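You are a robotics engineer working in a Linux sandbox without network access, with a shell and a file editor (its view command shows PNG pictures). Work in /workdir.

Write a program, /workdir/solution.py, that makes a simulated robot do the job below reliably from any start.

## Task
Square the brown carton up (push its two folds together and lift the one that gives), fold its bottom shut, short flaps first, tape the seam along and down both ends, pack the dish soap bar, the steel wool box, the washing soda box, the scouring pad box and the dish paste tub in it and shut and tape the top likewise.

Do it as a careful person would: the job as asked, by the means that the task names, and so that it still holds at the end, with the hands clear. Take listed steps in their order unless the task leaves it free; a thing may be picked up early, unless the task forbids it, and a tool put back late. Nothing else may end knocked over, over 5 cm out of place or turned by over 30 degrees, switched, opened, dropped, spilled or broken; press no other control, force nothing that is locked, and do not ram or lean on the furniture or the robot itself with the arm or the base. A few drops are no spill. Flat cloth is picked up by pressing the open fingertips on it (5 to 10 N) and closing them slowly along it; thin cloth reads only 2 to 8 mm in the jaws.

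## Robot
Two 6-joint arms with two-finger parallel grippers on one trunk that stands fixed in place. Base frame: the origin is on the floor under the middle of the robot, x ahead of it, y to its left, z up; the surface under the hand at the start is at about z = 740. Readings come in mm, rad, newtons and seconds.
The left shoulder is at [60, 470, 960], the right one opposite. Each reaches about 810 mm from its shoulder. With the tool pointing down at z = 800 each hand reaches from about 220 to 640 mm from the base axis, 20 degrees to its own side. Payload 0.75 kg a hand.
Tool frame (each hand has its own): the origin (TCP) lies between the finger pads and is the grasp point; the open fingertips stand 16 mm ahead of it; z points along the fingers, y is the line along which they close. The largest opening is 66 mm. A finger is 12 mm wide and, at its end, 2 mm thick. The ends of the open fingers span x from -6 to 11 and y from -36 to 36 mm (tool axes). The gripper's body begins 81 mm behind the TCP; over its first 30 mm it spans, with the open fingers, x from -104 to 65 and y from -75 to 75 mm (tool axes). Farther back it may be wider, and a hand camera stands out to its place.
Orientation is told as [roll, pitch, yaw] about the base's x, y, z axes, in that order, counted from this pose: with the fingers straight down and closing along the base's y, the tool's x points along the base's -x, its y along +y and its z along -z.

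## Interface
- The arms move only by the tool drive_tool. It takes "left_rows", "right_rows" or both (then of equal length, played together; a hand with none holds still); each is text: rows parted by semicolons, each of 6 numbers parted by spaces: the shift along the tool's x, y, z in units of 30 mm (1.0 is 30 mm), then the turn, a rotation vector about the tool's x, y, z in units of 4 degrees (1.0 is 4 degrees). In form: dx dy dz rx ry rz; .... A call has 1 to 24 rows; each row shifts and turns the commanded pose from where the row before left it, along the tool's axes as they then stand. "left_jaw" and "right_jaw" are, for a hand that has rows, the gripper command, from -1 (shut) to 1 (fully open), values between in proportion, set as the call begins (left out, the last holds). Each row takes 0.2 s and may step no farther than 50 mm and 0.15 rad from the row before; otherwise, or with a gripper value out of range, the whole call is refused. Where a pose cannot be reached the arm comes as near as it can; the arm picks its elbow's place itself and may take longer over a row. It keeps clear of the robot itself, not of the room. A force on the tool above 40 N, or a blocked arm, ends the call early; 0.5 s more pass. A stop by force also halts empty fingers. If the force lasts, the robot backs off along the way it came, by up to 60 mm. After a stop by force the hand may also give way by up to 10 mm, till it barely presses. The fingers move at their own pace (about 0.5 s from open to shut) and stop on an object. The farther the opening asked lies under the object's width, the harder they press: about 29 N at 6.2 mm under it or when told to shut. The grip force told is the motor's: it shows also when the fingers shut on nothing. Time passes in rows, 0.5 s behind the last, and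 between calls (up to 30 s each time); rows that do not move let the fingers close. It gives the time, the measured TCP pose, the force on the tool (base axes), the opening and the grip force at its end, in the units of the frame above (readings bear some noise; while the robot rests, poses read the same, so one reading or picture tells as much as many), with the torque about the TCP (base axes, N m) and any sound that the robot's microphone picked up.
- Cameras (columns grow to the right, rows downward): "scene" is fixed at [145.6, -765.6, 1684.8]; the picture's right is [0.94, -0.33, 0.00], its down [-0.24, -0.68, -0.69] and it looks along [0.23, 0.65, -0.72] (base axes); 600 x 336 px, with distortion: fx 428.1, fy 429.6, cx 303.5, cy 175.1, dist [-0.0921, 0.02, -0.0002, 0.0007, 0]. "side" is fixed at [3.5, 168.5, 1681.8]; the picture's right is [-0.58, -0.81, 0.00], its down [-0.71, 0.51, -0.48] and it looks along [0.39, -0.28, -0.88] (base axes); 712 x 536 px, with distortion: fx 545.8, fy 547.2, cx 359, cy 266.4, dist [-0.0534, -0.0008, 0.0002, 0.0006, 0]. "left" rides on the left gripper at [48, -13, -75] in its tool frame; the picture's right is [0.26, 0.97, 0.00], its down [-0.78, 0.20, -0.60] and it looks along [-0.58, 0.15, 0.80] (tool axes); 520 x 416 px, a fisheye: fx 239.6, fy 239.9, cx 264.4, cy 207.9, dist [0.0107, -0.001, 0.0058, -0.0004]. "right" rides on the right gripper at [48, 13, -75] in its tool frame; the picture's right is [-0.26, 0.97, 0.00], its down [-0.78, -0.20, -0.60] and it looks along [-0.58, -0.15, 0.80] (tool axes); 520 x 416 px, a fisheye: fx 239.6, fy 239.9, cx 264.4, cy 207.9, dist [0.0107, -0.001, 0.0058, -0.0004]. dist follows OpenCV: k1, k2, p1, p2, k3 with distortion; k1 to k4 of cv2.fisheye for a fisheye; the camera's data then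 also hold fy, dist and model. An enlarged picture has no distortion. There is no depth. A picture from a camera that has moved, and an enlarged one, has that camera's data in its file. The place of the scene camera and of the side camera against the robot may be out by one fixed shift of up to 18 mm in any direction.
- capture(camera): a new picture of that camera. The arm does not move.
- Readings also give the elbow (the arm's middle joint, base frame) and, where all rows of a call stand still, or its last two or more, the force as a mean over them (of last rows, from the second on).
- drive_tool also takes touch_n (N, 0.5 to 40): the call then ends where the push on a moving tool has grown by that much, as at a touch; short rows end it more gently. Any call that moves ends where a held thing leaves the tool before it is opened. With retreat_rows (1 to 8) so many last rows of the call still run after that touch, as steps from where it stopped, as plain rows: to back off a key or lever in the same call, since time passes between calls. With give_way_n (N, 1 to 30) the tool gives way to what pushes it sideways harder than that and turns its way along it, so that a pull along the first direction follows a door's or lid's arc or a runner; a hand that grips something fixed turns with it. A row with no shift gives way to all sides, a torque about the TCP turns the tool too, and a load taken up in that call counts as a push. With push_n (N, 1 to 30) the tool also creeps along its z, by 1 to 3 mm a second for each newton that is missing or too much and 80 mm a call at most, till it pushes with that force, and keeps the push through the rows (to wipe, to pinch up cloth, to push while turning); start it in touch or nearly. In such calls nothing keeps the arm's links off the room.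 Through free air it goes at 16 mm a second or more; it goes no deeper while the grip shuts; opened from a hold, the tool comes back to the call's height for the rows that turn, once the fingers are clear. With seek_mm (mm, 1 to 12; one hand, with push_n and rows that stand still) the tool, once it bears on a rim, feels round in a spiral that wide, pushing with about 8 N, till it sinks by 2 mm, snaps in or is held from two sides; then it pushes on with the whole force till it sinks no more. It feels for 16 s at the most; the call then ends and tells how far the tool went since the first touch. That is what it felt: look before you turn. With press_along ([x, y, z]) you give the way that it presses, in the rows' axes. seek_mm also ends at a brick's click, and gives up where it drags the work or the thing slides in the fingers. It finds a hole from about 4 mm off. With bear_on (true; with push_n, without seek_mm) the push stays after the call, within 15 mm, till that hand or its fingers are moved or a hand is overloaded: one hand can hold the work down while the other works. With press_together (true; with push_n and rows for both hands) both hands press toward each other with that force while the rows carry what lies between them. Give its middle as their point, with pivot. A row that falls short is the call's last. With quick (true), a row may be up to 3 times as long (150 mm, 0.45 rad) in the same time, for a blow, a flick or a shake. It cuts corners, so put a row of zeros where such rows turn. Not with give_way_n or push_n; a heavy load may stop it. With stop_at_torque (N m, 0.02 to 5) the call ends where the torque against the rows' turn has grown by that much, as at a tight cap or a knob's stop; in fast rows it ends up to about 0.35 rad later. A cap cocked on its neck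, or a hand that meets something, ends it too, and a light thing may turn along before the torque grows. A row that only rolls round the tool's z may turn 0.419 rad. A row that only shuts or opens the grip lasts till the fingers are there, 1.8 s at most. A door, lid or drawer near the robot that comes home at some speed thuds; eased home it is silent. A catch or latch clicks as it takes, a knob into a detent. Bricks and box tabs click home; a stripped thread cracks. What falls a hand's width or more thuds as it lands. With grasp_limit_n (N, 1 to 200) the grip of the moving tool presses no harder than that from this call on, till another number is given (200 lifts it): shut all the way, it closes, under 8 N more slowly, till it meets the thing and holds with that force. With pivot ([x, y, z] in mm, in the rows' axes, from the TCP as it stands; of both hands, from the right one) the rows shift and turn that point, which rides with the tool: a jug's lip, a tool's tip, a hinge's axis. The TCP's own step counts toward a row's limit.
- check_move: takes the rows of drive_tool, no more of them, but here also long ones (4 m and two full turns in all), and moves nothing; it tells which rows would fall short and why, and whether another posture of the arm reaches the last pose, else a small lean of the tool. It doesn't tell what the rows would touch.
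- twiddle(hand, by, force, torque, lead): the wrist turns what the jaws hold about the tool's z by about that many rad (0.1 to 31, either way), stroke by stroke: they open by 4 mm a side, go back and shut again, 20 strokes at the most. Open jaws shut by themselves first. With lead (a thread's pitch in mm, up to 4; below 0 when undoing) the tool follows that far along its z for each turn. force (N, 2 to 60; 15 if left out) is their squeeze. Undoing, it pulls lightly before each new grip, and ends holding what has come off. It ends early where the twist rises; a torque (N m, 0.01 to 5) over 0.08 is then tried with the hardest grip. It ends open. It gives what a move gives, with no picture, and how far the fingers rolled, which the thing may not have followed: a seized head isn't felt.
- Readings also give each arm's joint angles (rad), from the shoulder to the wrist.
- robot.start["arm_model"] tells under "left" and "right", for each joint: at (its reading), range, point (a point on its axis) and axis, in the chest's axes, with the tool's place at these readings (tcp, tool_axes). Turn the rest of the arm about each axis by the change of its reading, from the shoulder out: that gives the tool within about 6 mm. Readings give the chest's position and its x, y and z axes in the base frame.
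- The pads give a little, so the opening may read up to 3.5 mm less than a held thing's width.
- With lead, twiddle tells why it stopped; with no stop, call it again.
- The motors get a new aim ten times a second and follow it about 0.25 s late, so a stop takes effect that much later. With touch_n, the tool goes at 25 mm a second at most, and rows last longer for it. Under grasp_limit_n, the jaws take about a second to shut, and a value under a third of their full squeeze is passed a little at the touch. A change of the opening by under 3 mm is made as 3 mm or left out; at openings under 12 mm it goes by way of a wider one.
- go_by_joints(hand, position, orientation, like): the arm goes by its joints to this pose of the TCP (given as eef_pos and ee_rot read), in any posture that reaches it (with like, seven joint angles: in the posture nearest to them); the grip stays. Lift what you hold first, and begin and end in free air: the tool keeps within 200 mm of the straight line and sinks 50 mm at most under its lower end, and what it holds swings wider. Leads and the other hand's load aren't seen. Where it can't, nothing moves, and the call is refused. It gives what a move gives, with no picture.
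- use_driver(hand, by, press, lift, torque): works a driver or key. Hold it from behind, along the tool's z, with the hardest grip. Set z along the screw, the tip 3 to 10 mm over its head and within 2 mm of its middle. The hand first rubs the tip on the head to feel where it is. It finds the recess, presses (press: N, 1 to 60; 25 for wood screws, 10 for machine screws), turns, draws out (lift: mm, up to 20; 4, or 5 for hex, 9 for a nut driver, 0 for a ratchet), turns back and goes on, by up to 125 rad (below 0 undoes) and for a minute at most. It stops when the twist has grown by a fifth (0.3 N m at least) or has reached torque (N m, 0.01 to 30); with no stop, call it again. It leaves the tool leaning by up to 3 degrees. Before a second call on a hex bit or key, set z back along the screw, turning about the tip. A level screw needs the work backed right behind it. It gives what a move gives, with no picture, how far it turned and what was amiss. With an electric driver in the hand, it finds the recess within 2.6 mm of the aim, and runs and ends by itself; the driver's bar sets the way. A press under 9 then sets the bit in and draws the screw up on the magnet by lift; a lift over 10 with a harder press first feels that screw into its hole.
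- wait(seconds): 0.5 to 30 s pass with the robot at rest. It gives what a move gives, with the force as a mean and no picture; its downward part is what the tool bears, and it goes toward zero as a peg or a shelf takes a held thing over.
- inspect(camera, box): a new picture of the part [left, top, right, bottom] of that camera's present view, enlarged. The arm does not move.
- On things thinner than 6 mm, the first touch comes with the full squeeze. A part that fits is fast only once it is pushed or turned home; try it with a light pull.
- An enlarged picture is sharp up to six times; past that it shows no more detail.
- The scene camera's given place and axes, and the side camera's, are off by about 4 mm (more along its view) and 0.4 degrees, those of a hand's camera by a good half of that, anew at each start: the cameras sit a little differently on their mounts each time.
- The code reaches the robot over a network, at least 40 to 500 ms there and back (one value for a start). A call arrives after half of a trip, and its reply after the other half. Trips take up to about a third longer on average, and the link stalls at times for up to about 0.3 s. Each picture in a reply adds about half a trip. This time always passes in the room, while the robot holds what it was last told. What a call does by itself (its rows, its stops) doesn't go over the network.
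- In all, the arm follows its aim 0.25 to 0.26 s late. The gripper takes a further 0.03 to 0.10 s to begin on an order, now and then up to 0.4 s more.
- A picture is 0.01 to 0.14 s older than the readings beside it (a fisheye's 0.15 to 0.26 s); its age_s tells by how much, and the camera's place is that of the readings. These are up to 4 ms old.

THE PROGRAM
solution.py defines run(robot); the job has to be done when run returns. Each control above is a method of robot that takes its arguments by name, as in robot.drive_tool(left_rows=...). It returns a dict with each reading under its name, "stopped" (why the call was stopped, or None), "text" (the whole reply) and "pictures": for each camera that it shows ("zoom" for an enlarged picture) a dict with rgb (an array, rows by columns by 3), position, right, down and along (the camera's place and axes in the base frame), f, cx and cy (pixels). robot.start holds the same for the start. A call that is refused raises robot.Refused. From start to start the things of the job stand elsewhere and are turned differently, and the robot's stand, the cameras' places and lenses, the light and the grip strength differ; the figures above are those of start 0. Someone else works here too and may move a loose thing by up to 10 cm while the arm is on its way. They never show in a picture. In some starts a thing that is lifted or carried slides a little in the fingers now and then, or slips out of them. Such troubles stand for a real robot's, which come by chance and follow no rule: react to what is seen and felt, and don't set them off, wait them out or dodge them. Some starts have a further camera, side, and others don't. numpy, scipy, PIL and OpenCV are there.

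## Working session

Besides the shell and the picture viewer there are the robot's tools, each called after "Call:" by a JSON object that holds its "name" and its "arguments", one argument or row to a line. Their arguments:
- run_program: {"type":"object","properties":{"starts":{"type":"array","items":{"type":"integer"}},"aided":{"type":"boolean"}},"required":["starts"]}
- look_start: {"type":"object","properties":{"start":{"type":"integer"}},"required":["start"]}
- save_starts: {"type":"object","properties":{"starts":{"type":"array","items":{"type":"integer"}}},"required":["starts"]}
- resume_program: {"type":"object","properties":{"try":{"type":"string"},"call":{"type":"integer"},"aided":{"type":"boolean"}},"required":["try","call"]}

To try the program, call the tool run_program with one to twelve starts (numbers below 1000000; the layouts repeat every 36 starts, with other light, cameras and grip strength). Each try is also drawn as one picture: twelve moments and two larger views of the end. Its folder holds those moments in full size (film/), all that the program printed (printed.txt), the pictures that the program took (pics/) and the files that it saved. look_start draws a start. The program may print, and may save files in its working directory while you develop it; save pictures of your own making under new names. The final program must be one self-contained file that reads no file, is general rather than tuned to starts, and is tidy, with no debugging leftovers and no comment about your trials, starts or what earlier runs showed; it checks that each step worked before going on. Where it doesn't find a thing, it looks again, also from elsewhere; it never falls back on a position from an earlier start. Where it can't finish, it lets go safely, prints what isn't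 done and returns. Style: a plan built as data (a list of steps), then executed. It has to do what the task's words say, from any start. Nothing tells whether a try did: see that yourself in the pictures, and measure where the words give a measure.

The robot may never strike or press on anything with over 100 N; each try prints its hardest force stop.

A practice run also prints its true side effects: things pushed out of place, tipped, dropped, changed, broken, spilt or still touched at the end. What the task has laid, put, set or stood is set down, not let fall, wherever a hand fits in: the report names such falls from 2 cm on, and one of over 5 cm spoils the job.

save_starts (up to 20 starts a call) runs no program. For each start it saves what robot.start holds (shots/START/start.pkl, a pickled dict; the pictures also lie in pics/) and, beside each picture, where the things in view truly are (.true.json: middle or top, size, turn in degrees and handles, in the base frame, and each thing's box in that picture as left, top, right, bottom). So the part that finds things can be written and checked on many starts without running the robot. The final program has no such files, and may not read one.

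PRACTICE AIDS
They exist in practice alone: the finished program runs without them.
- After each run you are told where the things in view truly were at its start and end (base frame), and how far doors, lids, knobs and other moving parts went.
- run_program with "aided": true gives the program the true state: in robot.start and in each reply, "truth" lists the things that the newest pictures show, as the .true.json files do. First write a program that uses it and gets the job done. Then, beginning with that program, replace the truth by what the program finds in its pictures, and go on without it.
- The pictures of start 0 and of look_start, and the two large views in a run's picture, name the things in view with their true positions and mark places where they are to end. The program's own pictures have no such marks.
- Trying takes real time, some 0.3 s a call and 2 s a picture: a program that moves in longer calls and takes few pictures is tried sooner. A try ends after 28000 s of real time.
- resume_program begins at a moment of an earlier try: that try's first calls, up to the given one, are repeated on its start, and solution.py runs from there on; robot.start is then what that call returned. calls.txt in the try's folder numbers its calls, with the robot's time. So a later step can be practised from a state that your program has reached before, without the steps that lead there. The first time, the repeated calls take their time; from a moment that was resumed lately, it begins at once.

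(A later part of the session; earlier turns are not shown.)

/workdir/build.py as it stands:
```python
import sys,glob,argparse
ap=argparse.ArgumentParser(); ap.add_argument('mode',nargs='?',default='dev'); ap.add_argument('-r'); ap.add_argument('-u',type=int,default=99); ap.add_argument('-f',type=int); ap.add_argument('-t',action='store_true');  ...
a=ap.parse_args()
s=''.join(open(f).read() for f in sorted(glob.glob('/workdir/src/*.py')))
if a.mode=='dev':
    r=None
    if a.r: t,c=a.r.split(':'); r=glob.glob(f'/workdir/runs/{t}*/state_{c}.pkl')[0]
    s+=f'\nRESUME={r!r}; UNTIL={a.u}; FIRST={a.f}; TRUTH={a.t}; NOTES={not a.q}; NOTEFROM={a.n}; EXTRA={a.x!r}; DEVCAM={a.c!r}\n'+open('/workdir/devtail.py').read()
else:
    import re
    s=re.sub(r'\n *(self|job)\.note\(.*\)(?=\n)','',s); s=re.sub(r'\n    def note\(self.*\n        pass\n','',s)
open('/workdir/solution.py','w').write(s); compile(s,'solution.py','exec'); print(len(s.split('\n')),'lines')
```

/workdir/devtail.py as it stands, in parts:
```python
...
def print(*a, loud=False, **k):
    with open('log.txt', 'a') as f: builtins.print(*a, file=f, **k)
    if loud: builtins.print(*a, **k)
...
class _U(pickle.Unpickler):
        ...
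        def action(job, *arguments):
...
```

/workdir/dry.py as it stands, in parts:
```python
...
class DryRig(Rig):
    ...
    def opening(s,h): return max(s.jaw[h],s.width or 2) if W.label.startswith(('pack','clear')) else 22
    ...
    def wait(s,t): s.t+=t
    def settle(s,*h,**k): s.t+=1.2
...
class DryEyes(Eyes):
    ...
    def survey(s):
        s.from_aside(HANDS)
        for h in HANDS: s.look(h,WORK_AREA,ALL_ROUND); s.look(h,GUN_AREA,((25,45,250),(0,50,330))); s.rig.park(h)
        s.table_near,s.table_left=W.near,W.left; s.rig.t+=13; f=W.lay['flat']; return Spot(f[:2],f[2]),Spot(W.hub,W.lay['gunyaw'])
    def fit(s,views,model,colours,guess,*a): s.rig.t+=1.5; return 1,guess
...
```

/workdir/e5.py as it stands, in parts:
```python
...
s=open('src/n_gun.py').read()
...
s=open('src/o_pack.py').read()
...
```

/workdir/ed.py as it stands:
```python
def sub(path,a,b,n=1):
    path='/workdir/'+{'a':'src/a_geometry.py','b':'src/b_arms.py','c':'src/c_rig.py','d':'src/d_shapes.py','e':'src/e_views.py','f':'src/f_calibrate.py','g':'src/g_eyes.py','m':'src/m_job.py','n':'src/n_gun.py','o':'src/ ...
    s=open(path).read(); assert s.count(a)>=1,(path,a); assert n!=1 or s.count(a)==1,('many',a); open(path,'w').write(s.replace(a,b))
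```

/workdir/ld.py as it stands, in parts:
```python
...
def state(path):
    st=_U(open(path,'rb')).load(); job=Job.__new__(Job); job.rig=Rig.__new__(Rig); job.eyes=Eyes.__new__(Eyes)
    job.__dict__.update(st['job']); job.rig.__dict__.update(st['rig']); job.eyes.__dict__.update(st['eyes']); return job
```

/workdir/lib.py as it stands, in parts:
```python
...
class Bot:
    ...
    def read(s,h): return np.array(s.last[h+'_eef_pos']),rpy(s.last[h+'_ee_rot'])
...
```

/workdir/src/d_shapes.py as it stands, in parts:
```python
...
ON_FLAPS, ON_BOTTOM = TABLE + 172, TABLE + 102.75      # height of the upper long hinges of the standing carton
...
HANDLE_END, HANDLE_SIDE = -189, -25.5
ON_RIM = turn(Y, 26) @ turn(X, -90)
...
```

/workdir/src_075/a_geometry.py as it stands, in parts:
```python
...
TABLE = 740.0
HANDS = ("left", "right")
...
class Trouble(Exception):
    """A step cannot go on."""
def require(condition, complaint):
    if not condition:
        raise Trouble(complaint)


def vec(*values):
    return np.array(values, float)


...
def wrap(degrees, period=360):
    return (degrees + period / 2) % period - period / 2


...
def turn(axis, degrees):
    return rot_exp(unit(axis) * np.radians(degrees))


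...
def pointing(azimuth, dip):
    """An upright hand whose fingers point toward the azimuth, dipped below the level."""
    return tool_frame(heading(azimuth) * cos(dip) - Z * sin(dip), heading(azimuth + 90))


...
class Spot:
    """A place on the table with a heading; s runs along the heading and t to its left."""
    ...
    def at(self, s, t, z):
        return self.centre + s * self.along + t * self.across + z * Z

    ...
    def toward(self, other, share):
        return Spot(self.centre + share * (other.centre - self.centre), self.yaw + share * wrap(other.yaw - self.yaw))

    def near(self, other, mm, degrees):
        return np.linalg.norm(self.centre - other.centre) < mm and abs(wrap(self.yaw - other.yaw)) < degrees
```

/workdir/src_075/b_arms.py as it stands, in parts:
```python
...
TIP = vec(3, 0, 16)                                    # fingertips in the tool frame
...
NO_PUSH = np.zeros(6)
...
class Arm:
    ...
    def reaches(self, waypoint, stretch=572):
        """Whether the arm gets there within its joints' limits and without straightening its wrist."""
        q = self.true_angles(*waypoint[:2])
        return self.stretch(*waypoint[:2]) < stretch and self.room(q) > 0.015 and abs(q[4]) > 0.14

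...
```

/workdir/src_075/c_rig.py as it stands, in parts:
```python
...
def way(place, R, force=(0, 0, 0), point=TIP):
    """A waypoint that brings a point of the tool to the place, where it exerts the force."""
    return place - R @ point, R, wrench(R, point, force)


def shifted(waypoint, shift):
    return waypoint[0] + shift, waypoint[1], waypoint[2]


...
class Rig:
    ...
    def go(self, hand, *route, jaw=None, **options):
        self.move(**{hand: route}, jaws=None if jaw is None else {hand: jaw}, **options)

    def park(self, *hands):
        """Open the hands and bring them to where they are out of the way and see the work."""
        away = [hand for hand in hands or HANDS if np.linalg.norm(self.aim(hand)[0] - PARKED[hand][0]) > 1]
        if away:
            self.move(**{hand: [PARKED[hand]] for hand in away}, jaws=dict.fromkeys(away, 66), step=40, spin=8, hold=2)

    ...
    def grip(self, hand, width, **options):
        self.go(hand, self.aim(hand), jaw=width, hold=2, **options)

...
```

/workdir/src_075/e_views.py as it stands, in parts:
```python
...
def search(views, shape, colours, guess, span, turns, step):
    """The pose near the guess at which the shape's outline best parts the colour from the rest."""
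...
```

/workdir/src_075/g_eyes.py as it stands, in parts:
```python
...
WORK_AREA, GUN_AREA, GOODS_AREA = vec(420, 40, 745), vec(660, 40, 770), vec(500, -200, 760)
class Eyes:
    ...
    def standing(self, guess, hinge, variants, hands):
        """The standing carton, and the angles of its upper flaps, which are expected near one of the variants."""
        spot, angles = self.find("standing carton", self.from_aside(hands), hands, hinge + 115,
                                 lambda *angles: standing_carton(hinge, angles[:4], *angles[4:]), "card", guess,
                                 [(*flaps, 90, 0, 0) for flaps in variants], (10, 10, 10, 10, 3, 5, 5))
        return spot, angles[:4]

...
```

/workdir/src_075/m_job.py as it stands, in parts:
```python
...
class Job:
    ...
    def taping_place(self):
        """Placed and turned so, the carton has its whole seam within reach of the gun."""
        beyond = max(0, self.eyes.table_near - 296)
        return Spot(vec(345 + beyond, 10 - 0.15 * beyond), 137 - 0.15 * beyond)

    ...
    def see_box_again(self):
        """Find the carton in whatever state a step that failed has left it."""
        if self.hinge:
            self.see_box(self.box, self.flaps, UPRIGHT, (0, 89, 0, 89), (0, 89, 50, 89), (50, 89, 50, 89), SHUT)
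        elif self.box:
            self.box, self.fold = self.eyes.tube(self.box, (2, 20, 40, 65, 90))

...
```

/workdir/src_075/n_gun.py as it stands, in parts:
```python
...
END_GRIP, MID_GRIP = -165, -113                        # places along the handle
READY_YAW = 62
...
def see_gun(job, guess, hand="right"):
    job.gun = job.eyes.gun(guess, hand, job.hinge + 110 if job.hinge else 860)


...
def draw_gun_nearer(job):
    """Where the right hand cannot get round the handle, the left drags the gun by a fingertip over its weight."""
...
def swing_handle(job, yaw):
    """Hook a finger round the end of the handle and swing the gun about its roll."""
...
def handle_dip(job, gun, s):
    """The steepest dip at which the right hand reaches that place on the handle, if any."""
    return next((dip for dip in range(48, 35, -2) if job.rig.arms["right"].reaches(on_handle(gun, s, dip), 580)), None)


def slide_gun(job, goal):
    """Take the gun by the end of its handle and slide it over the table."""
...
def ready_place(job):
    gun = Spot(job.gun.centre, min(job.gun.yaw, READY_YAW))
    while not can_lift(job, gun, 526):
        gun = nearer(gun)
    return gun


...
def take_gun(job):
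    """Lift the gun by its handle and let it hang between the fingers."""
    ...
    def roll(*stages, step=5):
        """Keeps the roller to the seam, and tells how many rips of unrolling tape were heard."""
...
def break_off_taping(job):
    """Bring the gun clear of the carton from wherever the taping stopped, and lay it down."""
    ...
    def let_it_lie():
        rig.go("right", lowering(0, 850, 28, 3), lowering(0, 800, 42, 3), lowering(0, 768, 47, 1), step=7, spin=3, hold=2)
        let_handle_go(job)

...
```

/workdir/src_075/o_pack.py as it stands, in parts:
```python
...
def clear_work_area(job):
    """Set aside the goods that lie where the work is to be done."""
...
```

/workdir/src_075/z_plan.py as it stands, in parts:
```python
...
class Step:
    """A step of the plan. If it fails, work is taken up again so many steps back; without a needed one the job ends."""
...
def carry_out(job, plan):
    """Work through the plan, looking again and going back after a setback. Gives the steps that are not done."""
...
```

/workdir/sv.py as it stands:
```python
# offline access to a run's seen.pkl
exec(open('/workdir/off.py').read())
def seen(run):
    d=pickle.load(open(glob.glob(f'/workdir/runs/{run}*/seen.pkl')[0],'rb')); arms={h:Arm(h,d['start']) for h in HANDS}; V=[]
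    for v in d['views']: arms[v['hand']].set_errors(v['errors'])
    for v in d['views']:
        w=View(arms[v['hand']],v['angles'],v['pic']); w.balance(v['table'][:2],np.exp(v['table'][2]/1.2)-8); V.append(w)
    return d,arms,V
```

```bash
cd /workdir && cp -r src src_076b && cat > e1.py <<'EOF'
from ed import sub
sub('z','''                rig.go(hand, (p, R, NO_PUSH), jaw=rig.opening(hand) + 24, hold=2)
                rig.go(hand, (p - 40''','''                if rig.opening(hand) > EMPTY:
                    rig.go(hand, (p, R, NO_PUSH), jaw=rig.opening(hand) + 24, hold=2)
                else:
                    p = p + 15 * Z
                    rig.go(hand, (p, R, NO_PUSH), step=8)
                rig.go(hand, (p - 40''')
sub('z','''                job.see_box_again()
''','''                job.see_box_again()
                retrieve_gun(job)
''')
sub('m','''HOLD_DOWN = 12 ''','''EMPTY = 0.8                                            # fingers that read less hold nothing
HOLD_DOWN = 12 ''')
sub('m','rig.opening("left") > 0.8','rig.opening("left") > EMPTY')
sub('m','''        self.held = None                               # how the gun sits in the right hand
''','''        self.gun_lifted = False                        # and not seen back in its place since
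        self.held = None                               # how the gun sits in the right hand
''')
sub('o','CARRY_HEIGHT = 962','CARRY_HEIGHT = 990')
sub('n','''    job.gun = job.eyes.gun(guess, hand, job.hinge + 110 if job.hinge else 860)
''','''    job.gun = job.eyes.gun(guess, hand, job.hinge + 110 if job.hinge else 860)


def if_held(job, action):
    """The action, to be left out once the gun has slipped from the fingers."""
    return lambda: job.rig.opening("right") > 5 and action()
''')
sub('n','''axes), lambda: break_off_taping(job)
''','''axes), if_held(job, lambda: break_off_taping(job))
''')
sub('n','''    job.held, job.put_down = (TIP - 3 * Z - axes @ vec(grip[0], HANDLE_SIDE, grip[2]), axes), if_held(job, lambda: break_off_taping(job))
''','''    job.held = TIP - 3 * Z - axes @ vec(grip[0], HANDLE_SIDE, grip[2]), axes
    job.put_down = if_held(job, lambda: break_off_taping(job))
''')
sub('n','''    job.put_down = lower_again
''','''    job.gun_lifted, job.put_down = True, if_held(job, lower_again)
''')
sub('n','''    job.put_down = let_it_lie
''','''    job.put_down = if_held(job, let_it_lie)
''')
sub('n','''    let_it_lie()
    see_gun(job, gun)
''','''    let_it_lie()
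    see_gun(job, gun)
    job.gun_lifted = False


def tip_gun(job, standing):
    """Take the upright gun by its handle and tip it well past its balance, onto its side."""
    rig, edge = job.rig, standing.at(0, -29, TABLE)
    handle = standing.place(ON_RIM @ vec(END_GRIP + 10, HANDLE_SIDE, 0) + (TABLE + 54) * Z)

    def tipped(angle, back=0):
        rolled = turn(standing.along, angle)
        R = rolled @ pointing(standing.yaw, dip)
        return way(edge + rolled @ (handle - edge) + (8 - back) * R[:, 2], R)

    for dip in (50, 60, 40, 70, 30):
        if all(rig.arms["right"].reaches(tipped(angle, back)) for angle in (0, 30, 58) for back in (0, 70)):
            break
    else:
        raise Trouble("the fallen tape gun is out of reach")
    rig.go("right", shifted(tipped(0, 70), 40 * Z), tipped(0, 40), jaw=66)
    rig.settle("right")
    rig.go("right", tipped(0), step=10)
    rig.grip("right", 0, grasp_limit_n=20)
    job.note("upright", at=standing.at(-60, 0, 800))
    rig.go("right", *[tipped(angle) for angle in np.linspace(10, 58, 6)], step=10, spin=4, hold=1)
    job.note("tipped", at=standing.at(-60, -80, 800))
    rig.grip("right", 66)
    rig.go("right", tipped(58, 50), shifted(tipped(58, 70), 90 * Z), step=15)


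def retrieve_gun(job):
    """Get a gun that has slipped from the fingers back on its side, and back to where it was taken."""
    place = guess = job.gun
    for _ in range(6):
        if not job.gun_lifted:
            return job.rig.park()
        guess, upright = job.eyes.fallen_gun(guess, job.hinge + 120)
        if upright:
            tip_gun(job, guess)
        elif guess.near(place, 35, 14):
            job.gun, job.gun_lifted = guess, False
        else:
            try:
                job.gun = guess
                move_gun(job, place)
            finally:
                guess, job.gun = job.gun, place
    raise Trouble("the fallen tape gun does not come back to its place")
''')
sub('n','''def can_lift(job, gun, stretch):''','''def move_gun(job, goal):
    """Slide the gun as far toward the goal as the hand reaches, or else swing its handle to where it can be taken."""
    gun = job.gun
    if gun.yaw < READY_YAW + 10 and handle_dip(job, gun, END_GRIP):
        slide_gun(job, next(stage for stage in (gun.toward(goal, share) for share in np.linspace(1, 0, 21))
                            if handle_dip(job, stage, END_GRIP)))
    else:
        require(10 < gun.yaw < 135, "the handle of the tape gun points out of reach")
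        swing_handle(job, min(READY_YAW, gun.yaw - 8))


def can_lift(job, gun, stretch):''')
sub('n','''        if job.gun.yaw < READY_YAW + 10 and handle_dip(job, job.gun, END_GRIP):
            slide_gun(job, ready_place(job))
        else:
            swing_handle(job, min(READY_YAW, job.gun.yaw - 8))
''','''        move_gun(job, ready_place(job))
''')
sub('n','''        elif gun.yaw < READY_YAW + 10 and handle_dip(job, gun, END_GRIP):
            slide_gun(job, next(goal for goal in (gun.toward(back, share) for share in np.linspace(1, 0, 21))
                                if handle_dip(job, goal, END_GRIP)))
        else:
            swing_handle(job, min(READY_YAW, gun.yaw - 8))
''','''        else:
            move_gun(job, back)
''')
sub('g','''    def held_gun(self, origin, axes):''','''    def fallen_gun(self, guess, above):
        """Where the gun has come to rest after a fall, and whether it stands on the rim of its roll."""
        views = self.from_aside(HANDS)
        for stances in (((0, 55, 380),), ((30, 55, 330), (-30, 62, 340))):
            views += self.look("right", (guess.at(0, 0, 790) + FALL_AREA) / 2, stances, above)
            fits = []
            for upright, model in ((False, lying_gun), (True, upright_gun)):
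                pose = search(views, model(), "red", vec(*FALL_AREA[:2], 60), 250, range(-180, 180, 12), 12)[0]
                fits.append((*self.fit(views, model, "red", pose, (), 14, 8), upright))
            share, pose, upright = max(fits, key=lambda fit: fit[0])
            if share > 0.5:
                return Spot(pose[:2], wrap(pose[2] - 60) + 60), upright
        raise Trouble("the fallen tape gun was not found")

    def held_gun(self, origin, axes):''')
sub('g','''WORK_AREA, GUN_AREA, GOODS_AREA = vec(420, 40, 745), vec(660, 40, 770), vec(500, -200, 760)
''','''WORK_AREA, GUN_AREA, GOODS_AREA = vec(420, 40, 745), vec(660, 40, 770), vec(500, -200, 760)
FALL_AREA = vec(550, -70, 790)                         # under the way that the gun is carried
''')
EOF
python3 e1.py && cat > x.py <<'EOF'
exec(open('/workdir/sv.py').read())
import time
class E(Eyes):
    def __init__(s,vs): s.vs=vs
    def from_aside(s,h): return s.vs[:2]
    def look(s,*a): return s.vs[2:3]
    def note(s,tag,views,*f): print('   ',tag,*[np.round(x,2) for x in f])
for run,lo,hi in (('076_start1395',573,589),('076_start1050',746,762)):
    d,arms,V=seen(run); idx=sorted({i for t,n,vs,f in d['finds'] if lo<=n<=hi for i in vs}); vs=[V[i] for i in idx]
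    print([v.arm.name for v in vs]); t=time.time()
    for k in (0,2):
        sp,up=E(vs[k:]).fallen_gun(Spot(vec(600,-30,0),62),960); print(sp.centre,sp.yaw,up,time.time()-t)
EOF
python3 x.py; time python3 dry.py -q 2>&1 | tail -40
```

```text
['left', 'right', 'left', 'right', 'left', 'right', 'right', 'right', 'right', 'right']
    fit [505.2 -74.5  72.4] 0.15 46
    fit [ 503.9 -172.1   44.2] 0.82 276
[ 503.9 -172.1    0. ] 44.1901313367087 True 3.674563407897949
    fit [ 501.4 -331.6   70.1] 0.71 145
    fit [ 504.  -172.1   44.1] 0.82 275
[ 504.  -172.1    0. ] 44.150083168401096 True 7.3256142139434814
['left', 'right', 'left', 'right', 'left', 'right', 'right', 'right', 'right', 'right']
    fit [ 520.2 -185.8   75.4] 0.45 128
    fit [528.1  -5.4  52.6] 0.81 309
[528.1  -5.4   0. ] 52.60957492066663 True 4.314472913742065
    fit [ 519.8 -185.5   75.5] 0.45 128
    fit [528.1  -5.2  52.6] 0.81 308
[528.1  -5.3   0. ] 52.645421237990746 True 8.164185047149658
2 t=1085 STAYS steel wool box STAYS dish soap bar 2:set_dowx2 ready=[ -9 -49],62 6:slide_g 27:slide_g
13 t=1165 1:drag STAYS dish soap bar 2:drag 2:set_dowx4 ready=[ -63 -104],62 6:slide_g 27:slide_g
18 t=1115 STAYS steel wool box 2:drag 2:set_dowx2 ready=[-28 -84],62 6:slide_g 18:drag 27:slide_g
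21 t=1102 STAYS dish soap bar 2:set_dowx3 ready=[-24 -81],62 6:slide_g 27:slide_g
34 t=1185 1:dragx2 STAYS dish soap bar 2:drag 2:set_dowx3 ready=[-85 -74],62 6:slide_g 18:drag 27:slide_g
1 l far n=6 15:-3 13:-3 8:-2 33:-2 n31,n33,n34,n35
3 l far n=3 4:-2 9:-2 19:-2 m159
3 l q4 n=2 6:-1 18:-1 m80,m82
4 l far n=15 1:-8 2:-8 8:-8 10:-8 m213
6 r dq n=1 32:-1 n82
6 r far n=5 5:-15 32:-3 11:-2 31:-1 n82,n84,n85
6 r room1 n=2 5:-11 32:-0 n82,n84,n85
7 l far n=1 5:-8 m295,m297
10 r lift n=36 30:-9 20:-8 19:-8 24:-6 n324
14 r near n=1 4:-12 g35
25 r lift n=36 30:-9 20:-8 19:-8 24:-7 n324
27 r dq n=1 33:-0 g35
27 r far n=15 5:-10 32:-3 1:-2 24:-2 n85,n87
27 r room1 n=9 5:-7 1:-2 34:-2 32:-0 n85,n87
real	2m8.010s
user	3m46.717s
sys	0m5.818s
```

```bash
cd /workdir && python3 - <<'EOF'
from ed import sub
sub('g','self.note("fallen", views, *fits[-1])','self.note("fallen", views, *fits[-1][:3])')
EOF
python3 x.py; cat > xdrop.py <<'EOF'
G=take_gun.__globals__
G['hold_lid']=lambda job,s: job.rig.wait(2)
G['lid_is_held']=lambda job: True
job.step=0
survey(job); draw_gun_nearer(job); clear_work_area(job)
job.hinge=ON_BOTTOM; job.box=job.taping_place()
job.see_box_again=lambda: None
seed=int(abs(job.gun_home.centre[1])*10)%3
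_go=rig.go; state={'arm':None}
def truth(tag):
    T=job.note(tag,at=vec(560,-60,800),size=600) or {}
    print('TRUE',tag,[(k,t.get('centre'),t.get('yaw'),t.get('tilt')) for k,t in T.items() if 'tape' in k or 'gun' in k])
def go(hand,*route,**k):
    who=sys._getframe(1).f_code.co_name
    if state['arm']==who=='take_gun' and len(route)==4:
        state['arm']=None; _go(hand,*route[:2],**k)
    elif state['arm']==who=='lay_gun_down':
        state['arm']=None; _go(hand,*route,**k)
    else: return _go(hand,*route,**k)
    rig.grip('right',40); rig.grip('right',0); truth('dropped'); raise Trouble('slip')
rig.go=go
def arm(job,who):
    if state.get('n')!=who[1]: state['arm'],state['n']=who; print('ARM',who,rig.n)
def show(job): truth('after'); print('AFTER',job.gun.centre,job.gun.yaw,job.gun_lifted,rig.n)
plan=[]
for k in range(2):
    early=(k+seed)%3==1
    plan+=[Step('ready',make_gun_ready),Step('arm',arm,('take_gun' if early else 'lay_gun_down',k)),Step('take',take_gun),Step('lay',lay_gun_down),Step('show',show)]
plan+=[Step('back',put_gun_back)]
print('undone',[s.label for s in carry_out(job,plan)][:2],loud=True)
EOF
python3 build.py -x /workdir/xdrop.py -c scene
```

```text
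['left', 'right', 'left', 'right', 'left', 'right', 'right', 'right', 'right', 'right']
    fallen [532.5 -38.3  65.9] 0.16 50
    fallen [ 503.9 -172.2   44.2] 0.82 276
[ 503.9 -172.1    0. ] 44.16811349027182 True 3.5562288761138916
    fallen [ 503.6 -324.9   69.9] 0.66 138
    fallen [ 504.  -172.2   44.1] 0.82 275
[ 504.  -172.1    0. ] 44.137326152821544 True 7.216614007949829
['left', 'right', 'left', 'right', 'left', 'right', 'right', 'right', 'right', 'right']
    fallen [ 520.5 -184.4   75.3] 0.43 123
    fallen [528.2  -5.4  52.6] 0.81 310
[528.2  -5.4   0. ] 52.55785788475703 True 4.163649559020996
    fallen [ 519.8 -184.3   75.6] 0.45 129
    fallen [528.2  -5.2  52.6] 0.81 309
[528.2  -5.2   0. ] 52.60448192374511 True 8.14358401298523
2276 lines
```

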